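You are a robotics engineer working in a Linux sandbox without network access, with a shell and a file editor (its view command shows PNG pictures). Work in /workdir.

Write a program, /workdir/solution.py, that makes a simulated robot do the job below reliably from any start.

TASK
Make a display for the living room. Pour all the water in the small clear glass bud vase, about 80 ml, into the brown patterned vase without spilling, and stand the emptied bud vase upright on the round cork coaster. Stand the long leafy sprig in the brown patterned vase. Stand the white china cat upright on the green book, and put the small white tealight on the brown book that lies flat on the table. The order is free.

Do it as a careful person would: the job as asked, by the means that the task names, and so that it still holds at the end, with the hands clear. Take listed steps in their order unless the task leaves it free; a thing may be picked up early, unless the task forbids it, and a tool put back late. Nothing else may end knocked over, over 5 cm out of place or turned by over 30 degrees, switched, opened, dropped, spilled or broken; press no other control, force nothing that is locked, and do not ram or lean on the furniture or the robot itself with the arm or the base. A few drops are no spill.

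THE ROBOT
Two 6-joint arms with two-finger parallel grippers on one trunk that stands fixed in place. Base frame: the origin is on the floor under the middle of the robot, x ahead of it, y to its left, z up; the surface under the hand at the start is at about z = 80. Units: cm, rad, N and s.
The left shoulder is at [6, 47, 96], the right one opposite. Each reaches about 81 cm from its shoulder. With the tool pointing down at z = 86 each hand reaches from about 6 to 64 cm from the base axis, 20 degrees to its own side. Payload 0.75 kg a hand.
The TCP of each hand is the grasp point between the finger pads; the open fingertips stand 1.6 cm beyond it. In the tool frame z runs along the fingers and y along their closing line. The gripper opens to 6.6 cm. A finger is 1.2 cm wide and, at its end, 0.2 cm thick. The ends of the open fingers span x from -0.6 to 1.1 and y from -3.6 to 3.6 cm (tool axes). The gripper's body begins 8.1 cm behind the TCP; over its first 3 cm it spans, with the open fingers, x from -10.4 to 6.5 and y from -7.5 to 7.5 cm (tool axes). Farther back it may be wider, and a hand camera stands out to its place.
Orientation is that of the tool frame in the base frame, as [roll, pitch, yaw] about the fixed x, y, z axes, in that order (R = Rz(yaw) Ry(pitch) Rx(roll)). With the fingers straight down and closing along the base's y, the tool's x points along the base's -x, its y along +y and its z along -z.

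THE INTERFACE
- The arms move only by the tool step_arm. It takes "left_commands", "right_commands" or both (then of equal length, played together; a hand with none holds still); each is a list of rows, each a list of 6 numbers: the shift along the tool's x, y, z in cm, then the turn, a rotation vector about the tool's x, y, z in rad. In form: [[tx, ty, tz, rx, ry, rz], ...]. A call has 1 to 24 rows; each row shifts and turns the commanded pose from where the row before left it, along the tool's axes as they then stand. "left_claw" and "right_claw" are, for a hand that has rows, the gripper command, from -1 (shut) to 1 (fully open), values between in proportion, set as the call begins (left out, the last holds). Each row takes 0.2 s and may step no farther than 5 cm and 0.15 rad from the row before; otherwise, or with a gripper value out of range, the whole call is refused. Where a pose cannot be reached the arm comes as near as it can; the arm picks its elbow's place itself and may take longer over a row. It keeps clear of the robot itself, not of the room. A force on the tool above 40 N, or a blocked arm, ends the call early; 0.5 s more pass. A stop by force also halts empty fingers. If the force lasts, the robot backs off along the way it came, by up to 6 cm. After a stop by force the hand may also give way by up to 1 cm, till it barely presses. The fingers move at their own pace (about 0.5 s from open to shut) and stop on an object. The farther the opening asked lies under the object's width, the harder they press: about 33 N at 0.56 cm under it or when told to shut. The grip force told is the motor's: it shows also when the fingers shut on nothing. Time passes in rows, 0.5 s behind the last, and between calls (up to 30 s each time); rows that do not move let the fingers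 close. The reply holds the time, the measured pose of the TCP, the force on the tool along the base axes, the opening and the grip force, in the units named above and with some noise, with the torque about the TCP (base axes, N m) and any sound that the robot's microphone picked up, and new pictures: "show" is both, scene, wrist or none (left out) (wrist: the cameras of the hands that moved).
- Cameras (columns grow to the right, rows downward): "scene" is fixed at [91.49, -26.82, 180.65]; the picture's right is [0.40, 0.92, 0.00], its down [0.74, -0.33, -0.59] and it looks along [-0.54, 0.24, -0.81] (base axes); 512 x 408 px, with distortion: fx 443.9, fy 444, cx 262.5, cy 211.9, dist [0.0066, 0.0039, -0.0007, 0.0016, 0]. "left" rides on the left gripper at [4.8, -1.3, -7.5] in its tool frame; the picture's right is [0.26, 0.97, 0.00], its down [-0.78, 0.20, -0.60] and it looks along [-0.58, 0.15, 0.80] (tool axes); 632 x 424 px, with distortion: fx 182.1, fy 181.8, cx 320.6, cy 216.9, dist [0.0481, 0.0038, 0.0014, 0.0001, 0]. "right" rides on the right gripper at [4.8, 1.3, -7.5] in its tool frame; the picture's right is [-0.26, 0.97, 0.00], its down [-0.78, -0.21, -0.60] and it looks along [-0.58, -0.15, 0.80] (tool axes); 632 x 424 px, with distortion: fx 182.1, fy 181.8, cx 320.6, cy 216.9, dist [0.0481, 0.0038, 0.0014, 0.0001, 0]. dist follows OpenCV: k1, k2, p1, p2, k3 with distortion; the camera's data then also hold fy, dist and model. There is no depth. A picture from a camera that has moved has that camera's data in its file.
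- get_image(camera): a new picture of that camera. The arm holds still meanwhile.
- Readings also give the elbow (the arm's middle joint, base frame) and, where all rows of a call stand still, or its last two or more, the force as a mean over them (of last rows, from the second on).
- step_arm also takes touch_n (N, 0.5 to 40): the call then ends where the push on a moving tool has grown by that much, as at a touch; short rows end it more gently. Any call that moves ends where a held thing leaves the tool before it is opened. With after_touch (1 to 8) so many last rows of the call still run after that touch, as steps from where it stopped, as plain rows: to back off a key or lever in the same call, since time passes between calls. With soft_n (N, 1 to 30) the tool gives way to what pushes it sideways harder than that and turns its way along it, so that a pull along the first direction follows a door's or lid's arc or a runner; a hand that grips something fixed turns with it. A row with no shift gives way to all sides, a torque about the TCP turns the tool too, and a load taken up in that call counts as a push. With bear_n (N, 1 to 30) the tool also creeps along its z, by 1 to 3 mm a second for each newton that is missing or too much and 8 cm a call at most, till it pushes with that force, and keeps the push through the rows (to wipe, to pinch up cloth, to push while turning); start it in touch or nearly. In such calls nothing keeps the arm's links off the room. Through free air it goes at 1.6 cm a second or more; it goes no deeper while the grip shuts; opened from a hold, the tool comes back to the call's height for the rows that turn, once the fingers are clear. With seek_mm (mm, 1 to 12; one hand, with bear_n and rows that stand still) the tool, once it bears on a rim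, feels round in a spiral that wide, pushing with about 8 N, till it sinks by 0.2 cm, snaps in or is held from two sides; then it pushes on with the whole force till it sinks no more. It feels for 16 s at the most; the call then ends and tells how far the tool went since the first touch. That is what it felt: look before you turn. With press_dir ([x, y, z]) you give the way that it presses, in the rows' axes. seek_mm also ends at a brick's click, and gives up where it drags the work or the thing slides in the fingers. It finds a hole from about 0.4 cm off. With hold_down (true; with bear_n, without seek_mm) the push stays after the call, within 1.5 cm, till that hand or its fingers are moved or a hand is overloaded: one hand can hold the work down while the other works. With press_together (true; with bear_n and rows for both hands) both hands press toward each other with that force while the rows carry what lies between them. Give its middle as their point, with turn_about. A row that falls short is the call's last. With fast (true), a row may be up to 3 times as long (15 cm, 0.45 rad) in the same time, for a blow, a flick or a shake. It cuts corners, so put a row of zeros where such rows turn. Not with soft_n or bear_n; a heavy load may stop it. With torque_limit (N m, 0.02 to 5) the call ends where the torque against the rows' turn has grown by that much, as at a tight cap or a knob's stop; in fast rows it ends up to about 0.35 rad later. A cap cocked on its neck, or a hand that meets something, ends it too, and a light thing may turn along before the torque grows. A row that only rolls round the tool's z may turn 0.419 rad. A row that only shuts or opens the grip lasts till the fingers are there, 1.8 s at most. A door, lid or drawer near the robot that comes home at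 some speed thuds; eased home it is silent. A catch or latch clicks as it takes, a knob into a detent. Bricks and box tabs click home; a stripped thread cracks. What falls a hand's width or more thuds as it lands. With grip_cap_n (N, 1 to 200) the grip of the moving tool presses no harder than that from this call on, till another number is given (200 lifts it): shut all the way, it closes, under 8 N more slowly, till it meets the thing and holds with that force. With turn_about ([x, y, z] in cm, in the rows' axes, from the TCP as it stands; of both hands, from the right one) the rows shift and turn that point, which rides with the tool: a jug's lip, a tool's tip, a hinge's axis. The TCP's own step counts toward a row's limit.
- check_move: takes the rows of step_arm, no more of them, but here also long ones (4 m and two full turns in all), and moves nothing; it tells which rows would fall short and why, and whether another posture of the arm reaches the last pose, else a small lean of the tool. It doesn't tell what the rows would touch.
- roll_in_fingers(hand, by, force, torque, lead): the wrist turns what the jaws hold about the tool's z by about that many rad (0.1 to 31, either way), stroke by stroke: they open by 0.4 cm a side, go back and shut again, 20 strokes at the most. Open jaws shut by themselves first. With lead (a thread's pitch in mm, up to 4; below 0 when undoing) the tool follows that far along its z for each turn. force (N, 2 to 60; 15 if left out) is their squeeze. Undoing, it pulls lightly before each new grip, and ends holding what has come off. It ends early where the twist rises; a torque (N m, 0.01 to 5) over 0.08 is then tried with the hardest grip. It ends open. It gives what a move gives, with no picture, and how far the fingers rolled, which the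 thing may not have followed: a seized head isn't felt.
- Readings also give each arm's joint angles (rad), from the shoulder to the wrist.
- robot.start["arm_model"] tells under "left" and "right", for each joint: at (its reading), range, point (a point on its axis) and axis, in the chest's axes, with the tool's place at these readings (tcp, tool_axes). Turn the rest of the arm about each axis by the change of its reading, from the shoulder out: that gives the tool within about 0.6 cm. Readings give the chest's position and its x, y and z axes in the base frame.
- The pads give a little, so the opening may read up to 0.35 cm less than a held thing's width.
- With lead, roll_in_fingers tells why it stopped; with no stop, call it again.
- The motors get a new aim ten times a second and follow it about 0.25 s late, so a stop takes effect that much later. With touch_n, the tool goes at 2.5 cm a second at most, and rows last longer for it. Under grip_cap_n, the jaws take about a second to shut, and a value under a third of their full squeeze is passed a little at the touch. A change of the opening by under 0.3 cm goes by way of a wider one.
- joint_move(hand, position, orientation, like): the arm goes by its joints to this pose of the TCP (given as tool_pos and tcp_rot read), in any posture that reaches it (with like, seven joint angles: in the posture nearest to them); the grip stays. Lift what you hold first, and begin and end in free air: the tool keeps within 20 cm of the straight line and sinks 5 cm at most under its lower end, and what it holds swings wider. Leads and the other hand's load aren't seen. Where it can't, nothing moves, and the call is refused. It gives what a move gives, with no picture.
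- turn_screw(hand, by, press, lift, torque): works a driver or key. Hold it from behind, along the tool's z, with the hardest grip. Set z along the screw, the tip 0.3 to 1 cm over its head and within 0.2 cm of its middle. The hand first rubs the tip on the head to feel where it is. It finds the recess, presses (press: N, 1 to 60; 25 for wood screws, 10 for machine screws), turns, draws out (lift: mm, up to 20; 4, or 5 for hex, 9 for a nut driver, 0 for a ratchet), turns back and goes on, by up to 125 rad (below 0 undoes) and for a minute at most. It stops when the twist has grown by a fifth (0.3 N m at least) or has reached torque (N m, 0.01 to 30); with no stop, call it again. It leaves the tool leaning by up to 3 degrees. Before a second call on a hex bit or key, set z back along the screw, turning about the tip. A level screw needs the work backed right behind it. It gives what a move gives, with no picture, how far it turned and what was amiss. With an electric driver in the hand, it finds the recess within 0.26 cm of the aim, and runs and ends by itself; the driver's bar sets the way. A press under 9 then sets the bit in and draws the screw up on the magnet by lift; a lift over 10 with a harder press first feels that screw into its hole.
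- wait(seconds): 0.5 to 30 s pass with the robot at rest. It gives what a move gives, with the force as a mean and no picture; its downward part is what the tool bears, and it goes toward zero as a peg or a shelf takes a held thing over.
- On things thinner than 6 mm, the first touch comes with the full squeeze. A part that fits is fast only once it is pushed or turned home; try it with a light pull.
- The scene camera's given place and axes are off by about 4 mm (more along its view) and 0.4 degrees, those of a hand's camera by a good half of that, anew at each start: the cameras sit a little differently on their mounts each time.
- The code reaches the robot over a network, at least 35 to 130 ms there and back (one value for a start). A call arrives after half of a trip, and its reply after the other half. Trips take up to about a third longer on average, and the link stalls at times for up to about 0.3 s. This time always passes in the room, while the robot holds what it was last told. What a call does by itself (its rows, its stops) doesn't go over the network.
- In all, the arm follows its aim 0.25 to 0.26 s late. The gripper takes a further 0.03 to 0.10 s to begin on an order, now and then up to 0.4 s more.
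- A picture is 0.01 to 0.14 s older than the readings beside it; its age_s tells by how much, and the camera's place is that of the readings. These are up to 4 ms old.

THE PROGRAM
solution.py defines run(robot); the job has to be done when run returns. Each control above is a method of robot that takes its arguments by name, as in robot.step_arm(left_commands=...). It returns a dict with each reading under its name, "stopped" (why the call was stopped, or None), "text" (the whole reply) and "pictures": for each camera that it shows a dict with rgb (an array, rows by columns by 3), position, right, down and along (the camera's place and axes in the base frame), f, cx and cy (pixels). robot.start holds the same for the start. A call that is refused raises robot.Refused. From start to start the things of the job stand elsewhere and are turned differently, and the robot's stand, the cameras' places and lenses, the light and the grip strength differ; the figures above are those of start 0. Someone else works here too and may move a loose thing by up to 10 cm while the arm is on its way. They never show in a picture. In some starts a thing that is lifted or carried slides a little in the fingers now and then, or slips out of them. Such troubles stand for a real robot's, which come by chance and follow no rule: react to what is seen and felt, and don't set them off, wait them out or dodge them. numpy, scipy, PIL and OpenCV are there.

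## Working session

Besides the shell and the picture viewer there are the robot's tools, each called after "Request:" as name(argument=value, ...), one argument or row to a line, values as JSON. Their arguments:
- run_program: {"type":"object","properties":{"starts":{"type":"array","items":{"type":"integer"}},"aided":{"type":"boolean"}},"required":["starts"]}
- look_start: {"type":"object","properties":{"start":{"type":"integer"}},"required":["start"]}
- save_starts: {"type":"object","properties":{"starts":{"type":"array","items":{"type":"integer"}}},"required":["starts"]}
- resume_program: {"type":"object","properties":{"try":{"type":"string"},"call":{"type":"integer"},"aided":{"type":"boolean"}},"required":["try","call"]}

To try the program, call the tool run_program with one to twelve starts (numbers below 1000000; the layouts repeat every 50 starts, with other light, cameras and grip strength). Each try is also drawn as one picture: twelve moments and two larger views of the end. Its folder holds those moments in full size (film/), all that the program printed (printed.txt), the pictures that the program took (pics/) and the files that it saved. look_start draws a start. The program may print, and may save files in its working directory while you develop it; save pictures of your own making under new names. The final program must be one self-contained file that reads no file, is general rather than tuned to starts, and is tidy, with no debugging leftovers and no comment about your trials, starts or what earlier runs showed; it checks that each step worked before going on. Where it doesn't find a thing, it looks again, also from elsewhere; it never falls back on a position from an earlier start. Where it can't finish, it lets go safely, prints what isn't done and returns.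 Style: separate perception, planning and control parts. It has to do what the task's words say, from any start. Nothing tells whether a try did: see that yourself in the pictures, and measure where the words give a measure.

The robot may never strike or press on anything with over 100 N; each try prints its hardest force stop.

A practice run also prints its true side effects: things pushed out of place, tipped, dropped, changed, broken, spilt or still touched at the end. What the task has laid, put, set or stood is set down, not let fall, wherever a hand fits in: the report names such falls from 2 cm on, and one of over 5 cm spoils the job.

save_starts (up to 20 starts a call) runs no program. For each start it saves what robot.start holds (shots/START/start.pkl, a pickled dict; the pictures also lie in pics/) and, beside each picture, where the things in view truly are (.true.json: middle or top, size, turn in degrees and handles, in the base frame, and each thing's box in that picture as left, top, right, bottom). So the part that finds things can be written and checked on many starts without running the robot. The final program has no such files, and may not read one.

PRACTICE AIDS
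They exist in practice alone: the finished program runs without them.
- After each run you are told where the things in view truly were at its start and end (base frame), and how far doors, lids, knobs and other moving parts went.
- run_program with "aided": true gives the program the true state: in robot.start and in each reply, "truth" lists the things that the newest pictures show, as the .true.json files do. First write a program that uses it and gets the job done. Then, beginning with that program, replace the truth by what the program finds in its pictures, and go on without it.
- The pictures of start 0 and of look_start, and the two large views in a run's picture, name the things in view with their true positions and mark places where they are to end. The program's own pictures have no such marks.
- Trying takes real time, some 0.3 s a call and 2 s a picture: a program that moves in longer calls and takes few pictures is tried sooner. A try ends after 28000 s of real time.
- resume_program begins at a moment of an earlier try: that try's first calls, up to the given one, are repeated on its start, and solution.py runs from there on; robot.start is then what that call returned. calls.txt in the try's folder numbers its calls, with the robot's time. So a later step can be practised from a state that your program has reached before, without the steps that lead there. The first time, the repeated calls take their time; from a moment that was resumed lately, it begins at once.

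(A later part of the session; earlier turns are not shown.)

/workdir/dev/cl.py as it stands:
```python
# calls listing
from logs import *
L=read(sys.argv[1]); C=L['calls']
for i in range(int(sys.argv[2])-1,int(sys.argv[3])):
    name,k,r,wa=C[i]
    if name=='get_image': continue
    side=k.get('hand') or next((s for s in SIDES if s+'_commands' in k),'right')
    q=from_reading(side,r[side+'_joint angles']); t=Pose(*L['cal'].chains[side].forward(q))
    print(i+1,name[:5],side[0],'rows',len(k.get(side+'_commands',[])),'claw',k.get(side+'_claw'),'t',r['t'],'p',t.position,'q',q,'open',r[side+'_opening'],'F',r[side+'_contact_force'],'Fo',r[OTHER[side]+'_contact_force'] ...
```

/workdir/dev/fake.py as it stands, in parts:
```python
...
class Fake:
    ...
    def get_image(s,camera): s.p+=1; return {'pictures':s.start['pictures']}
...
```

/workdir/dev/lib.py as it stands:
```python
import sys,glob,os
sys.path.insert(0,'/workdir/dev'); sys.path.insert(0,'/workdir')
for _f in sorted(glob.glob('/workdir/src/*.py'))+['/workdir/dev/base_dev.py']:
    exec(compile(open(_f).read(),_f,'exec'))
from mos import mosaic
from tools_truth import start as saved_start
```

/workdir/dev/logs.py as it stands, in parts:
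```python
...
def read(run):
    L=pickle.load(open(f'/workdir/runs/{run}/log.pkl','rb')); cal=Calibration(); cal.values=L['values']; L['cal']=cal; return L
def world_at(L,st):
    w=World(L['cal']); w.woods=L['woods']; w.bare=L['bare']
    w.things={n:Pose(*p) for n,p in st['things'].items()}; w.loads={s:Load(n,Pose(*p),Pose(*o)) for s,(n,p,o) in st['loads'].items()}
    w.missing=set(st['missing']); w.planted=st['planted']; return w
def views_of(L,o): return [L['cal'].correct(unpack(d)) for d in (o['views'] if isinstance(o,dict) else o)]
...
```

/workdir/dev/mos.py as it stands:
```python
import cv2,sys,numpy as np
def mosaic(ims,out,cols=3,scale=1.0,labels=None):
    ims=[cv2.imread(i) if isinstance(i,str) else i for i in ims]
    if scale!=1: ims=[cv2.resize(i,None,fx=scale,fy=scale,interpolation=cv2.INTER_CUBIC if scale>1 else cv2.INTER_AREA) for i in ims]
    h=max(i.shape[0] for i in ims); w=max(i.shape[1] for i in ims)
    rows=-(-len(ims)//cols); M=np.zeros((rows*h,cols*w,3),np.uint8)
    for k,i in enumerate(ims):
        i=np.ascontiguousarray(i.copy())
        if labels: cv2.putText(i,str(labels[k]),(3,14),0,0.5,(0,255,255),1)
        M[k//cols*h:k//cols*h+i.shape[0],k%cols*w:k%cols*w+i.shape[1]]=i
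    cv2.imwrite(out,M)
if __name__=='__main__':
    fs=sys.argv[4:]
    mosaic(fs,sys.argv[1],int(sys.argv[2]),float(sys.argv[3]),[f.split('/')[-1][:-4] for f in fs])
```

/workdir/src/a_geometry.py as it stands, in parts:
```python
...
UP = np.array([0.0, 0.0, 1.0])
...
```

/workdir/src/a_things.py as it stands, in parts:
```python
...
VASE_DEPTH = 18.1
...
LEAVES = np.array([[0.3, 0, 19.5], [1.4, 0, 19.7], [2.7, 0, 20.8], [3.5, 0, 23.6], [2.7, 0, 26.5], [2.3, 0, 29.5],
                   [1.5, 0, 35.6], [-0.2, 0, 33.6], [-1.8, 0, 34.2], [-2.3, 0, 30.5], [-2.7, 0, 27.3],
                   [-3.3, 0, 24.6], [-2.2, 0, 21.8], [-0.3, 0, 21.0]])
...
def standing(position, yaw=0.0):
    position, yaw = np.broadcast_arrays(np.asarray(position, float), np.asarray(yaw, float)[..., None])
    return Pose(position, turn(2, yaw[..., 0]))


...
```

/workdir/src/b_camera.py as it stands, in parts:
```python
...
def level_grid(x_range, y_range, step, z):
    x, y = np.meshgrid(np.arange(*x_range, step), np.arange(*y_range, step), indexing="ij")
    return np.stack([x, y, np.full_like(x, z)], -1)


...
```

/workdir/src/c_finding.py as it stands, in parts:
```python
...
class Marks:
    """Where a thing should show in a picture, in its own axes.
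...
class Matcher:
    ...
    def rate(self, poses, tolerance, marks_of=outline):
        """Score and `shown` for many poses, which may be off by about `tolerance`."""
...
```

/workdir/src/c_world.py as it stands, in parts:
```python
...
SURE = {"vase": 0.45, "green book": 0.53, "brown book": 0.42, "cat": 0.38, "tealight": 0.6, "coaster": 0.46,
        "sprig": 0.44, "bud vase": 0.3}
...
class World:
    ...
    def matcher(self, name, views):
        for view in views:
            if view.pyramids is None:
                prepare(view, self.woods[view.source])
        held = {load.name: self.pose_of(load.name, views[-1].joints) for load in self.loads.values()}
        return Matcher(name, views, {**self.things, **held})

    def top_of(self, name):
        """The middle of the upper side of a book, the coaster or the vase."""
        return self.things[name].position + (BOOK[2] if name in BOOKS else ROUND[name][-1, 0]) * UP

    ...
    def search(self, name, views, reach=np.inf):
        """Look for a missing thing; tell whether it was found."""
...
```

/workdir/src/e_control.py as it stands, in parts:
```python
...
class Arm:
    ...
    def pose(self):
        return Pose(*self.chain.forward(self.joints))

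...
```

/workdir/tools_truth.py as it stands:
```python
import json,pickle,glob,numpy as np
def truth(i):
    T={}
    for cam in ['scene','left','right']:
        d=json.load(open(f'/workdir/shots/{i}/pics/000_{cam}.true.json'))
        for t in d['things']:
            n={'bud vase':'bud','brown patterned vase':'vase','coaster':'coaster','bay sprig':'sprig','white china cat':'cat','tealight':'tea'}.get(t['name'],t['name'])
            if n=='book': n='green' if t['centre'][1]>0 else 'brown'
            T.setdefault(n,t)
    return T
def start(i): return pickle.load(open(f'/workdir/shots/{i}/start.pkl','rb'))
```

View /workdir/view/a.png

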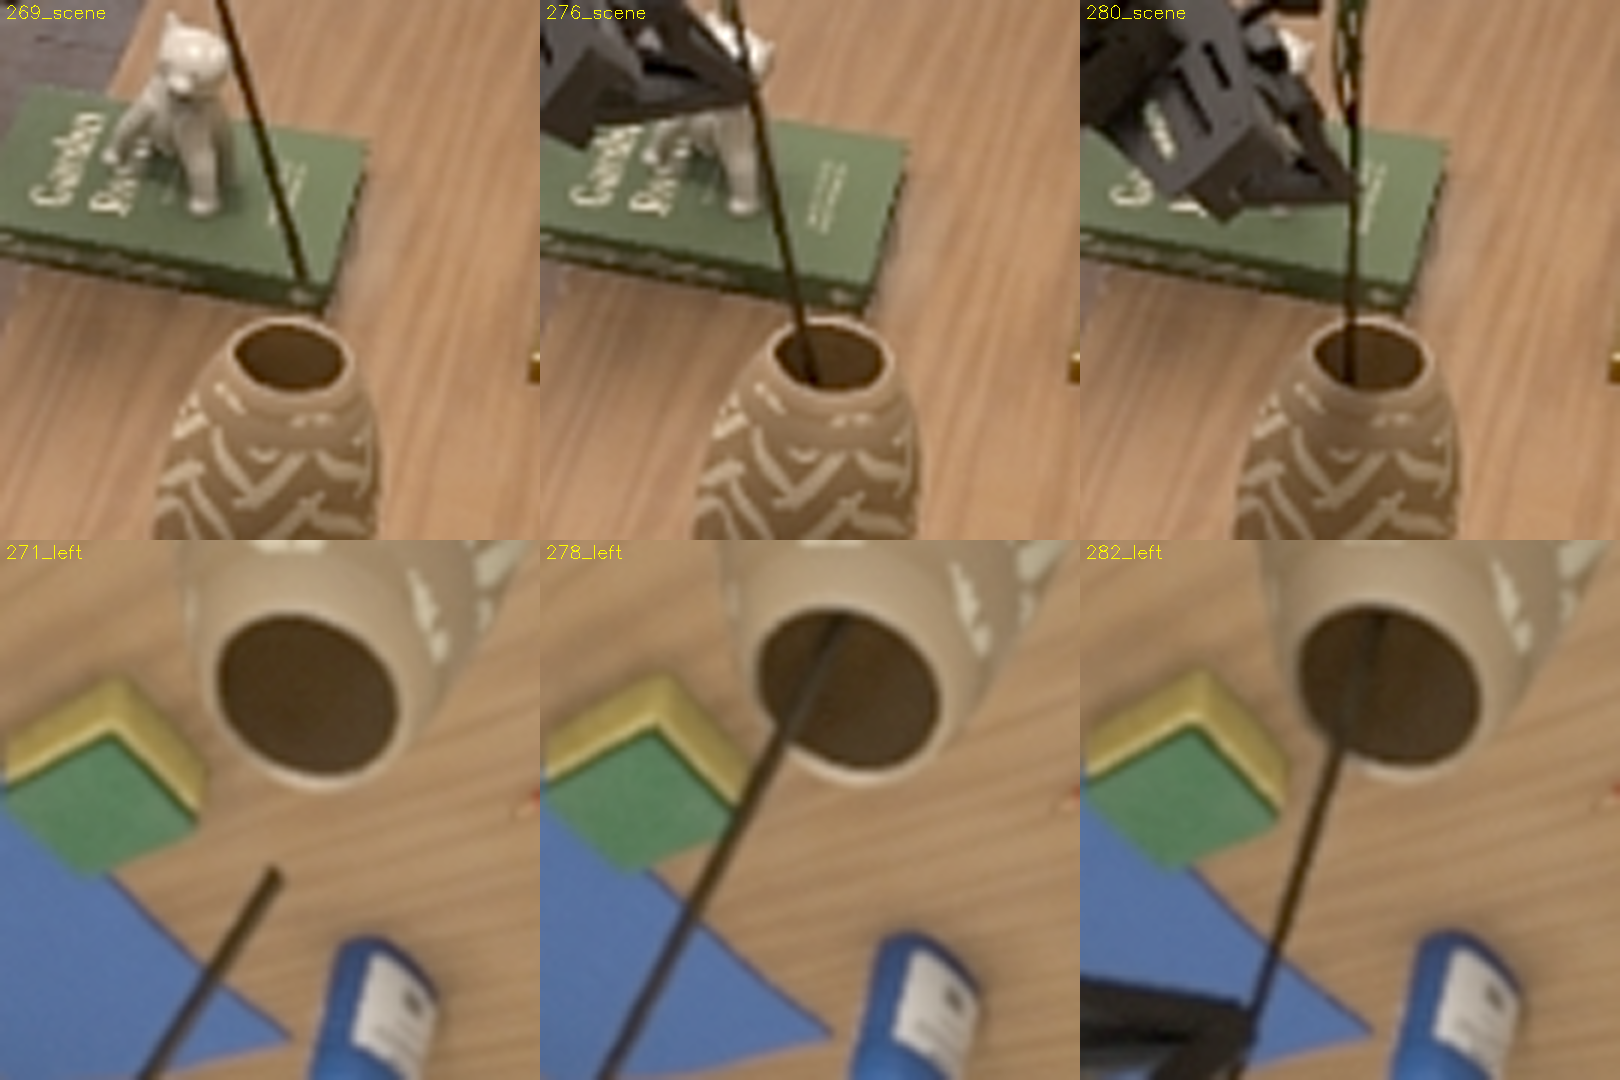

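Request:
run_program(
  starts=[298,289,271],
  aided=true,
)

```text
start 298: the program ran to its end; ended at 468 s after 243 calls; force stops 0; side effects: none; picture: runs/037_start298/film.png
truly, at the start (base frame, cm): bud vase middle [55.8, -26.9, 87.5], turned 85.0 degrees; brown patterned vase middle [49.6, -5.4, 89.5], turned -42.0 degrees; coaster middle [42.8, -24.4, 80.3], turned 155.0 degrees; bay sprig middle [65.1, -6.0, 80.5], turned 0.0 degrees; white china cat middle [35.5, 15.0, 85.1], turned 34.0 degrees; book middle [38.5, 30.2, 81.2], turned -180.0 degrees; tealight middle [38.2, -7.0, 80.8], turned 59.0 degrees; book middle [38.5, -41.8, 81.2], turned -180.0 degrees
truly, at the end (base frame, cm): bud vase middle [42.9, -24.6, 88.1], turned 92.0 degrees; brown patterned vase middle [49.6, -5.4, 89.5], turned -42.0 degrees; coaster middle [42.8, -24.4, 80.3], turned 155.0 degrees; bay sprig middle [47.7, -5.9, 98.5], turned 110.0 degrees; white china cat middle [38.6, 30.5, 87.5], turned -29.0 degrees; book middle [38.5, 30.2, 81.2], turned 179.0 degrees; tealight middle [38.6, -41.5, 83.2], turned -131.0 degrees; book middle [38.4, -41.4, 81.2], turned -180.0 degrees
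truly, parts that move: water mister trigger turns from 0 (shut) to 20 (open) degrees: -0 at the start, -0 to -0 on the way, -0 at the end; third table drawer slides from 0 (shut) to 340 (open) mm: 0 at the start, 0 to 0 on the way, 0 at the end; radio tuning knob turns from 0 (shut) to 270 (open) degrees: 0 at the start, 0 to 0 on the way, 0 at the end; radio volume knob turns from 0 (shut) to 270 (open) degrees: 0 at the start, 0 to 0 on the way, 0 at the end; second table drawer slides from 0 (shut) to 340 (open) mm: 0 at the start, 0 to 0 on the way, 0 at the end

start 289: the program ran to its end; ended at 569 s after 310 calls; force stops 5, the hardest at 40 N; side effects: none; picture: runs/037_start289/film.png
truly, at the start (base frame, cm): bud vase middle [53.2, -17.9, 87.5], turned -52.0 degrees; brown patterned vase middle [53.4, -4.0, 89.5], turned -160.0 degrees; coaster middle [40.1, -19.7, 80.3], turned 90.0 degrees; bay sprig middle [65.1, -6.0, 80.5], turned 0.0 degrees; white china cat middle [55.2, 7.1, 85.1], turned 1.0 degrees; book middle [38.5, 30.2, 81.2], turned -180.0 degrees; tealight middle [36.6, 1.1, 80.8], turned -65.0 degrees; book middle [38.5, -41.8, 81.2], turned -180.0 degrees
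truly, at the end (base frame, cm): bud vase middle [39.8, -19.7, 88.1], turned -41.0 degrees; brown patterned vase middle [53.4, -4.0, 89.5], turned -160.0 degrees; coaster middle [40.1, -19.7, 80.3], turned 90.0 degrees; bay sprig middle [55.2, -3.4, 98.1], turned 26.0 degrees; white china cat middle [38.9, 30.2, 87.5], turned -120.0 degrees; book middle [38.5, 30.2, 81.2], turned -178.0 degrees; tealight middle [38.8, -41.8, 83.2], turned -115.0 degrees; book middle [38.5, -41.8, 81.2], turned -180.0 degrees
truly, parts that move: water mister trigger turns from 0 (shut) to 20 (open) degrees: -0 at the start, -0 to -0 on the way, -0 at the end; third table drawer slides from 0 (shut) to 340 (open) mm: 0 at the start, 0 to 0 on the way, 0 at the end; radio tuning knob turns from 0 (shut) to 270 (open) degrees: 0 at the start, 0 to 0 on the way, 0 at the end; radio volume knob turns from 0 (shut) to 270 (open) degrees: 0 at the start, 0 to 0 on the way, 0 at the end
Trouble: the left arm was stopped: stopped (left hand): the force on the tool passed its limit at 40 N (the readings are from after the stop); the commanded pose is now the measured one.
Trouble: the left arm was stopped: stopped (left hand): the force on the tool passed its limit at 40 N (the readings are from after the stop); the commanded pose is now the measured one.

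start 271: the program ran to its end; ended at 435 s after 231 calls; force stops 0; side effects: none; picture: runs/037_start271/film.png
truly, at the start (base frame, cm): bud vase middle [48.6, -26.8, 87.5], turned 167.0 degrees; brown patterned vase middle [35.4, 3.8, 89.5], turned 3.0 degrees; coaster middle [33.7, -25.2, 80.3], turned -21.0 degrees; bay sprig middle [60.1, -6.0, 80.5], turned 0.0 degrees; white china cat middle [49.5, 14.0, 85.1], turned -162.0 degrees; book middle [33.5, 30.2, 81.2], turned -180.0 degrees; tealight middle [31.5, -9.7, 80.8], turned 82.0 degrees; book middle [33.5, -41.8, 81.2], turned -180.0 degrees
truly, at the end (base frame, cm): bud vase middle [33.6, -25.4, 88.1], turned -163.0 degrees; brown patterned vase middle [35.4, 3.8, 89.5], turned 3.0 degrees; coaster middle [33.7, -25.2, 80.3], turned -21.0 degrees; bay sprig middle [35.3, 1.9, 98.3], turned 156.0 degrees; white china cat middle [33.6, 29.5, 87.5], turned 150.0 degrees; book middle [33.5, 30.2, 81.2], turned -175.0 degrees; tealight middle [33.6, -41.8, 83.2], turned 63.0 degrees; book middle [33.5, -41.8, 81.2], turned 180.0 degrees
truly, parts that move: water mister trigger turns from 0 (shut) to 20 (open) degrees: -0 at the start, -0 to -0 on the way, -0 at the end; third table drawer slides from 0 (shut) to 340 (open) mm: 0 at the start, 0 to 0 on the way, 0 at the end; radio tuning knob turns from 0 (shut) to 270 (open) degrees: 0 at the start, 0 to 0 on the way, 0 at the end; radio volume knob turns from 0 (shut) to 270 (open) degrees: 0 at the start, 0 to 0 on the way, 0 at the end; second table drawer slides from 0 (shut) to 340 (open) mm: 0 at the start, 0 to 0 on the way, 0 at the end
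```

```bash
cd /workdir; grep -n "joint_move" runs/036_start298/calls.txt; cat runs/036_start298/pics/281_right.json; echo; grep -n -E ">> |STOPPED|HEARD|leaves|stem in|HELD sprig" runs/037_start298/trace.txt | cut -c1-200 | tail -32; cd dev; export OMP_NUM_THREADS=1 OPENBLAS_NUM_THREADS=1; python3 cl.py 037_start298 215 243 | cut -c1-200; cat resume.py; cat /tmp/r.py; cat logs.py
```

```text
1:1 0.8 s joint_move
3:3 5.1 s joint_move
103:103 237.8 s joint_move
108:108 248.7 s joint_move
{"position": [45.79, -9.39, 116.81], "right": [0.293, -0.9327, -0.2105], "down": [-0.9548, -0.2742, -0.1145], "along": [0.0491, 0.2345, -0.9709], "f": 182.1, "cx": 320.6, "cy": 216.9, "fy": 181.8, "dist": [0.0481, 0.0038, 0.0014, 0.0001, 0], "model": "radial", "age_s": 0.037}
31:[86 210s] >> pick tealight to_goal tealight_grasps
37:[99 228s] >> lift right .
38:[100 230s] >> set_down right to_goal brown book
39:[100 230s] >> line_up right to_goal ['tealight', 'brown book'] 1.5
44:[112 246s] >> let_go right
47:[121 259s] >> pour
48:[121 259s] >> take bud vase pour_and_place
49:[121 259s] >> pick bud vase pour_and_place bud_grasps
55:[134 283s] >> lift right .
56:[136 288s] >> line_up right pour ('bud vase', 'vase') 1.0
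59:[140 292s] >> tip right (np.float64(1.1083888062385918), np.int64(-1))
65:[154 318s] >> move bud vase
66:[154 318s] >> take bud vase to_goal
67:[154 318s] >> set_down right to_goal coaster
68:[154 318s] >> line_up right to_goal ['bud vase', 'coaster'] 1.5
73:[163 329s] >> let_go right
76:[173 347s] >> plant
77:[173 347s] >> take sprig insertion
78:[173 347s] >> rake
83:[190 381s] >> pick sprig insertion stem_grasps
89:[205 404s] >> lift right .
90:[207 408s] >> line_up right insertion ('sprig', 'vase') 0.7
92:       HELD sprig 0.46/0.6/0.5 d=[-0.02 -0.19 -0.16] r=[-1.03 -0.02 -0.  ] | vase 0.68/1.4/0.1 | green 0.43/0.3/0.1 | brown 0.27/0.8/0.2 | coast 0.47/0.3/0.0 | cat 0.27/0.3/0.3 | teali 0.68/1.3/0.0
93:[213 423s] >> insert right (np.float64(0.4960574256155524), np.float64(0.3490658503988659))
95:       HELD sprig 0.34/0.4/0.2 d=[ 0.08 -0.19 -0.03] r=[-0.5  -0.09 -0.  ] | vase 0.68/1.4/0.0 | green 0.46/0.4/0.2 | brown 0.29/0.8/0.4 | coast 0.46/0.3/0.1 | cat 0.34/0.5/0.3 | teali 0.67/1.2/0.0
96:[220 430s] stem in vase True [-0.08 -0.96  2.99]
98:       HELD sprig 0.27/0.4/0.4 d=[ 0.1  -0.04 -0.39] r=[-0.29 -0.21 -0.  ] | vase 0.67/1.6/0.1 | green 0.48/0.4/0.0 | brown 0.30/0.8/0.3 | coast 0.48/0.3/0.1 | cat 0.39/0.5/0.3 | teali 0.67/1.1/0.0
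99:[224 434s] stem in vase True [-0.19 -0.93  8.99]
100:[225 438s] >> let_go right
101:[232 456s] >> review
104:[243 468s] leaves 0.57
105:[243 468s] >> unload
215 step_ r rows 1 claw None t 426.7 p [ 43.12  -9.1  117.3 ] q [ 0.92  0.03  1.48 -0.53  0.72 -2.45] open 0.44 F [-6.3, -6.7, -2.6] Fo [3.9, -4.4, 1.3]   
216 step_ r rows 1 claw None t 427.5 p [ 43.01  -9.12 117.28] q [ 0.92  0.03  1.48 -0.52  0.73 -2.46] open 0.44 F [-8.5, -11.8, -8.8] Fo [4.3, -5.2, 1.6]   
217 step_ r rows 11 claw None t 430.3 p [ 43.92  -8.6  113.01] q [ 0.9   0.08  1.52 -0.49  0.7  -2.46] open 0.44 F [-9.5, -11.6, -7.6] Fo [5.1, -4.9, 2.7]   
221 step_ r rows 13 claw None t 434.4 p [ 46.71  -6.98 108.36] q [ 0.85  0.27  1.33 -0.3   0.83 -2.63] open 0.43 F [0.4, 2.7, 5.9] Fo [2.7, -3.9, 0.2]   
225 step_ r rows 10 claw None t 437.9 p [ 47.49  -6.64 100.44] q [ 0.84  0.35  1.46 -0.34  0.67 -2.56] open 0.43 F [0.7, 2.9, 6.2] Fo [3.4, -3.2, 1.1]   
226 step_ r rows 4 claw -0.6878787878787879 t 439.9 p [ 47.42  -6.67 100.38] q [ 0.84  0.35  1.46 -0.33  0.67 -2.57] open 1.01 F [-5.4, -6.5, -4.1] Fo [2.2, -3.8, 0.9]   
227 step_ r rows 4 claw -0.09090909090909083 t 442.0 p [ 47.48  -6.71 100.41] q [ 0.84  0.35  1.46 -0.34  0.67 -2.57] open 3.04 F [1.5, 0.7, 0.9] Fo [3.6, -4.0, 1.0]   
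228 step_ r rows 10 claw None t 444.6 p [ 41.95  -9.57 107.41] q [ 0.89  0.12  1.54 -0.31  0.83 -2.58] open 3.04 F [12.3, 14.1, 3.9] Fo [3.7, -3.5, -0.2]   
229 step_ r rows 4 claw 1.0 t 446.2 p [ 41.89  -9.65 107.34] q [ 0.89  0.12  1.54 -0.31  0.83 -2.58] open 6.61 F [11.2, 14.4, 3.8] Fo [2.9, -2.9, 0.2]   
230 step_ r rows 24 claw None t 451.8 p [ 20.99 -32.13 122.79] q [ 0.55 -0.68  1.67  0.28  1.63 -0.82] open 6.61 F [1.9, 4.2, -7.3] Fo [2.7, -2.2, 0.1]   
231 step_ r rows 7 claw None t 453.8 p [ 22.33 -36.45 119.87] q [ 0.36 -0.8   1.84  0.24  1.54 -0.37] open 6.61 F [5.2, 2.9, 10.2] Fo [1.5, -3.2, 0.8]   
232 step_ l rows 9 claw None t 456.2 p [ 22.13  35.35 120.24] q [-0.39 -0.81  1.84 -0.21  1.53  0.33] open 6.6 F [6.2, -3.9, 10.0] Fo [5.2, -0.6, 8.0]   
233 step_ l rows 3 claw None t 457.4 p [ 22.13  35.35 120.24] q [-0.39 -0.81  1.84 -0.21  1.53  0.33] open 6.6 F [6.7, -4.8, 9.3] Fo [4.6, -0.3, 6.9]   
238 step_ r rows 7 claw None t 460.3 p [ 32.56 -21.91 127.04] q [ 0.74 -0.46  1.62  0.06  0.97 -0.01] open 6.61 F [-5.8, -7.6, -10.1] Fo [5.6, -3.7, 6.7]   
240 step_ l rows 9 claw None t 462.9 p [ 34.59  12.65 126.73] q [-0.87 -0.21  1.41  0.01  0.94  0.02] open 6.6 F [-7.8, 10.0, -11.7] Fo [-2.7, -3.4, -2.7]   
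242 step_ r rows 7 claw None t 465.0 p [ 22.25 -36.48 119.79] q [ 0.35 -0.81  1.85  0.25  1.54 -0.37] open 6.61 F [5.7, 0.8, 8.6] Fo [-5.4, 9.4, -7.6]   
243 step_ l rows 9 claw None t 467.5 p [ 22.27  35.73 120.41] q [-0.35 -0.8   1.83 -0.24  1.54  0.36] open 6.6 F [5.7, -4.8, 10.6] Fo [4.4, 4.3, 6.8]   


# ---------------- development: go on from a logged state ----------------
def _resumed(robot, name, calls):
    L = pickle.load(open(f'/workdir/runs/{name}/log.pkl', 'rb'))
    start = {}
    for c in L['calls'][:calls]: start.update(c[2])
    job = Job(robot); job.rig.readings = {**start, **dict(robot.start)}
    job.rig.calibration.values = L['values']; w = job.world
    st = ([L['state0']] + [o['after'] for o in L['obs'] if o['n'] <= calls])[-1]
    w.woods, w.bare = L['woods'], L['bare']
    w.things = {n: Pose(*p) for n, p in st['things'].items()}
    w.loads = {s: Load(n, Pose(*p), Pose(*o)) for s, (n, p, o) in st['loads'].items()}
    w.missing, w.planted = set(st['missing']), st['planted']
    LOG.update(survey=L['survey'], woods=L['woods'], values=L['values'], bare=L['bare'], truth0=L['truth0'], state0=st)
    LOG['calls'].append(('start', {}, {a: b for a, b in job.rig.readings.items() if a != 'pictures'}, {})); NOW['n'] = 1
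    return job
def _run(robot):
    job = _resumed(robot, *RESUME)
    job.attempt(job.recover); job.attempt(job.work); job.unload()
    print('undone', list(job.undone()), job.world.missing)
RESUME=('030_start45',89)
from lib import *
import copy
def read(run):
    L=pickle.load(open(f'/workdir/runs/{run}/log.pkl','rb')); cal=Calibration(); cal.values=L['values']; L['cal']=cal; return L
def world_at(L,st):
    w=World(L['cal']); w.woods=L['woods']; w.bare=L['bare']
    w.things={n:Pose(*p) for n,p in st['things'].items()}; w.loads={s:Load(n,Pose(*p),Pose(*o)) for s,(n,p,o) in st['loads'].items()}
    w.missing=set(st['missing']); w.planted=st['planted']; return w
def views_of(L,o): return [L['cal'].correct(unpack(d)) for d in (o['views'] if isinstance(o,dict) else o)]
def gamma(im,g=0.75): return (255*(im/255.)**g).astype(np.uint8)
def draw(w,v,names=None,scale=1):
    im=cv2.resize(gamma(v.rgb),None,fx=scale,fy=scale,interpolation=cv2.INTER_CUBIC)
    for n in names or list(w.things)+[l.name for l in w.loads.values()]:
        p=w.pose_of(n,v.joints); eyes=p.inverse().place(v.position)
        for m in outline(n,eyes,0.1):
            if m.tangents is None: continue
            pts=p.place(m.points[0] if m.points.ndim==3 else m.points)
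            for u in v.project(pts):
                if np.abs(u).max()<2000: cv2.circle(im,tuple(np.rint((u+0.5)*scale-0.5).astype(int).tolist()),0 if scale<2 else 1,(255,0,255),-1)
    return im
def job_at(L,k,when='after'):
    o=L['obs'][k]; start={}
    for c in L['calls'][:o['n']]: start.update(c[2])
    job=Job(type('R',(),dict(start=start,Refused=Exception))); job.rig.calibration=L['cal']; job.world=world_at(L,o[when]); job.planner=Planner(job.arms,job.world); return job
if __name__=='__main__':
    L=read(sys.argv[1]); ims=[]
    srcs=sys.argv[3].split(',') if len(sys.argv)>3 else CAMERAS
    for k in sys.argv[2].split(','):
        o=L['obs'][int(k)]; w=world_at(L,o['after'])
        for v in views_of(L,o):
            if v.source in srcs:
                im=draw(w,v,[] if len(sys.argv)>5 else None) if len(sys.argv)<=5 else gamma(v.rgb); cv2.putText(im,f'{k} {v.source} {o["focus"]}',(5,18),0,0.5,(255,255,0),1); ims.append(im[...,::-1])
    mosaic(ims,'/workdir/view/a.png',int(sys.argv[4]) if len(sys.argv)>4 else 3)
```

```bash
cd /workdir; cat > solution.py <<'E'
def run(robot):
    print({k: v for k, v in robot.start.items() if k.startswith("right_") and "joint" not in k})
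    for camera in ("scene", "left", "right"):
        robot.get_image(camera=camera)
E
cat > dev/t20.py <<'E'
from logs import *
import glob
for f in sorted(glob.glob('/workdir/runs/03[57]_*/log.pkl')):
    run=f.split('/')[-2]; L=read(run)
    ks=[k for k,o in enumerate(L['obs']) if o['focus']==('leaves',)]
    if not ks: continue
    k=ks[-1]; o=L['obs'][k]; w=world_at(L,o['before']); vs=views_of(L,o); park=views_of(L,L['obs'][ks[0]-1])
    middle = w.top_of("vase") + (LEAVES[:, 2].mean() - VASE_DEPTH) * UP
    spots = standing(level_grid(*(middle[:2, None] + [-5.6, 5.7]), 0.5, middle[2]).reshape(-1, 3))
    column = Marks("leaf", np.linspace(-3, 3, 7)[:, None] * UP, None, 1 / 7)
    S=np.array([w.matcher("sprig", [v]).rate(spots, 0.4, lambda *_: [column])[0] for v in vs]); b=np.sort(S,0)[-2].argmax()
    t=time.process_time(); s=w.matcher('sprig',park).search(w.spots('sprig',np.inf),SURE['sprig'])
    print(run,'leaves',S[:,b].round(2),'min3',S.min(0).max().round(2),'phantom on table',round(s.score,2),round(s.shown,1),s.pose.position.round(0),'cpu',round(time.process_time()-t,1),flush=True)
E
cd dev; export OMP_NUM_THREADS=1 OPENBLAS_NUM_THREADS=1; cat lib.py | head -20; (python3 t20.py > /tmp/t20.txt 2>&1 &)
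```

```text
import sys,glob,os
sys.path.insert(0,'/workdir/dev'); sys.path.insert(0,'/workdir')
for _f in sorted(glob.glob('/workdir/src/*.py'))+['/workdir/dev/base_dev.py']:
    exec(compile(open(_f).read(),_f,'exec'))
from mos import mosaic
from tools_truth import start as saved_start
```

Request:
resume_program(
  try="036_start298",
  call=259,
  aided=false,
)

```text
start 298: the program ran to its end; ended at 490 s after 3 calls; force stops 0; side effects: bay sprig is still touched; picture: runs/038_start298/film.png
truly, at the start (base frame, cm): bud vase middle [55.8, -26.9, 87.5], turned 85.0 degrees; brown patterned vase middle [49.6, -5.4, 89.5], turned -42.0 degrees; coaster middle [42.8, -24.4, 80.3], turned 155.0 degrees; bay sprig middle [65.1, -6.0, 80.5], turned 0.0 degrees; white china cat middle [35.5, 15.0, 85.1], turned 34.0 degrees; book middle [38.5, 30.2, 81.2], turned -180.0 degrees; tealight middle [38.2, -7.0, 80.8], turned 59.0 degrees; book middle [38.5, -41.8, 81.2], turned -180.0 degrees
truly, at the end (base frame, cm): bud vase middle [42.8, -24.8, 88.1], turned 99.0 degrees; brown patterned vase middle [49.6, -5.4, 89.5], turned -42.0 degrees; coaster middle [42.8, -24.4, 80.3], turned 155.0 degrees; bay sprig middle [45.5, -8.0, 106.1], turned 120.0 degrees; white china cat middle [38.7, 30.3, 87.5], turned -30.0 degrees; book middle [38.5, 30.2, 81.2], turned -179.0 degrees; tealight middle [38.7, -41.9, 83.2], turned -123.0 degrees; book middle [38.7, -42.2, 81.2], turned 180.0 degrees; pencil middle [75.0, -10.0, 80.4], turned -78.0 degrees; sponge middle [65.0, -36.0, 81.6]
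truly, parts that move: water mister trigger turns from 0 (shut) to 20 (open) degrees: -0 at the start, -0 to -0 on the way, -0 at the end; third table drawer slides from 0 (shut) to 340 (open) mm: 0 at the start, 0 to 0 on the way, 0 at the end; right table drawer slides from 0 (shut) to 340 (open) mm: 0 at the start, 0 to 0 on the way, 0 at the end; second table drawer slides from 0 (shut) to 340 (open) mm: 0 at the start, 0 to 0 on the way, 0 at the end; radio tuning knob turns from 0 (shut) to 270 (open) degrees: 0 at the start, 0 to 0 on the way, 0 at the end; radio volume knob turns from 0 (shut) to 270 (open) degrees: 0 at the start, 0 to 0 on the way, 0 at the end
{'right_tool_pos': [42.22, -9.98, 107.28], 'right_tcp_rot': [-3.103, -0.729, 0.459], 'right_contact_force': [8.6, 9.3, -1.0], 'right_mean force': [10.75, 11.81, 0.42], 'right_torque': [0.27, -0.11, 0.12], 'right_opening': 6.62, 'right_grip_force': 0.0, 'right_elbow': [11.81, -39.86, 125.15]}
```

```bash
cd /workdir; cp final_v2.py solution.py; cat /tmp/t20.txt; ls runs | tail -3; ls runs/038*/pics | tail
```

```text
035_start203 leaves [0.24 0.24 0.22] min3 0.22 phantom on table 0.2 0.6 [81. 69. 80.] cpu 4.8
035_start207 leaves [0.11 0.64 0.61] min3 0.21 phantom on table 0.18 0.7 [55. 27. 80.] cpu 4.8
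035_start211 leaves [ 0.45  0.44 -0.08] min3 0.1 phantom on table 0.22 0.5 [67. 25. 80.] cpu 4.9
035_start214 leaves [0.25 0.54 0.62] min3 0.35 phantom on table 0.23 0.5 [77. 78. 80.] cpu 4.9
035_start219 leaves [0.44 0.48 0.02] min3 0.15 phantom on table 0.22 0.4 [63. 81. 80.] cpu 4.9
035_start223 leaves [0.34 0.63 0.62] min3 0.54 phantom on table 0.22 1.2 [31.  0. 83.] cpu 5.3
035_start227 leaves [0.41 0.04 0.48] min3 0.31 phantom on table 0.2 0.7 [70. 76. 80.] cpu 5.1
035_start234 leaves [ 0.42  0.42 -0.02] min3 0.15 phantom on table 0.33 0.7 [28. 37. 80.] cpu 4.9
035_start236 leaves [0.2  0.7  0.71] min3 0.26 phantom on table 0.23 0.5 [63. 76. 80.] cpu 4.8
035_start239 leaves [0.23 0.7  0.65] min3 0.23 phantom on table 0.22 1.3 [30.  2. 83.] cpu 4.9
035_start242 leaves [0.17 0.46 0.55] min3 0.33 phantom on table 0.2 0.6 [69. 80. 80.] cpu 5.0
035_start245 leaves [ 0.42  0.44 -0.02] min3 0.26 phantom on table 0.2 1.3 [26. -7. 83.] cpu 4.8
037_start271 leaves [ 0.34  0.31 -0.05] min3 0.28 phantom on table 0.21 0.6 [71. 80. 80.] cpu 4.7
037_start289 leaves [0.46 0.04 0.66] min3 0.13 phantom on table 0.21 1.3 [30.  1. 83.] cpu 5.0
037_start298 leaves [ 0.57  0.57 -0.06] min3 0.34 phantom on table 0.2 0.5 [74. 81. 80.] cpu 4.9
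037_start289
037_start298
038_start298
300_scene.json
300_scene.png
301_left.json
301_left.png
302_right.json
302_right.png
```

```bash
cd /workdir; python3 - <<'E'
import cv2,numpy as np
P='runs/038_start298/pics/'
g=lambda n:(255*(cv2.imread(P+n+'.png')/255.)**0.6).astype('uint8')
a=cv2.resize(g('300_scene')[10:222,190:402],None,fx=4,fy=4,interpolation=cv2.INTER_CUBIC)
b=np.vstack([g('301_left'),g('302_right')])
cv2.imwrite('view/a.png',np.hstack([a,b]))
E
grep -n -A8 "^FINGER\|^LEAVES\|^BARE_STEM\|^VASE_DEPTH" src/a_things.py src/b_camera.py | cut -c1-170 | head -50
```

```text
src/a_things.py:27:VASE_DEPTH = 18.1
src/a_things.py-28-BOOK = np.array([21.0, 15.0, 2.4])
src/a_things.py-29-BOOKS = ("green book", "brown book")
src/a_things.py-30-
src/a_things.py-31-CAT_HEAD = np.array([0.7, -0.25, 8.45])
src/a_things.py-32-CAT = np.concatenate([
src/a_things.py-33-    mirrored(beads(([0.45, 0.6, 5.3, 1.9], [1.1, 0.6, 3.9, 1.9], 2),
src/a_things.py-34-                   ([1.5, -0.55, 4.85, 0.9], [3.45, -1.2, 0.7, 0.7], 7),
src/a_things.py-35-                   ([1.9, 2.0, 2.9, 0.7], [2.8, 1.95, 0.55, 0.55], 4))),
--
src/a_things.py:43:BARE_STEM = 19.5
src/a_things.py-44-SPRIG_LENGTH = 36.0
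src/a_things.py:45:LEAVES = np.array([[0.3, 0, 19.5], [1.4, 0, 19.7], [2.7, 0, 20.8], [3.5, 0, 23.6], [2.7, 0, 26.5], [2.3, 0, 29.5],
src/a_things.py-46-                   [1.5, 0, 35.6], [-0.2, 0, 33.6], [-1.8, 0, 34.2], [-2.3, 0, 30.5], [-2.7, 0, 27.3],
src/a_things.py-47-                   [-3.3, 0, 24.6], [-2.2, 0, 21.8], [-0.3, 0, 21.0]])
src/a_things.py-48-
src/a_things.py-49-
src/a_things.py-50-@dataclass(frozen=True)
src/a_things.py-51-class Pose:
src/a_things.py-52-    """Where a thing or a tool is: its origin, and its axes as the columns of a matrix."""
src/a_things.py-53-
--
src/b_camera.py:8:FINGER = np.array([[1.6, -0.1, 0.9, 0.2], [0.0, -0.6, 1.3, 0.8], [-4.0, -1.9, 2.25, 2.1],
src/b_camera.py-9-                   [-4.8, -2.2, 2.95, 2.6], [-6.0, -2.5, 2.95, 2.8], [-7.0, -2.5, 2.3, 2.8]])
src/b_camera.py-10-FAR = 1000.0
src/b_camera.py-11-
src/b_camera.py-12-
src/b_camera.py-13-class View:
src/b_camera.py-14-    """A picture with its camera: `source` is "scene" or the side of the hand that carries it."""
src/b_camera.py-15-
src/b_camera.py-16-    def __init__(self, source, picture, readings):
```

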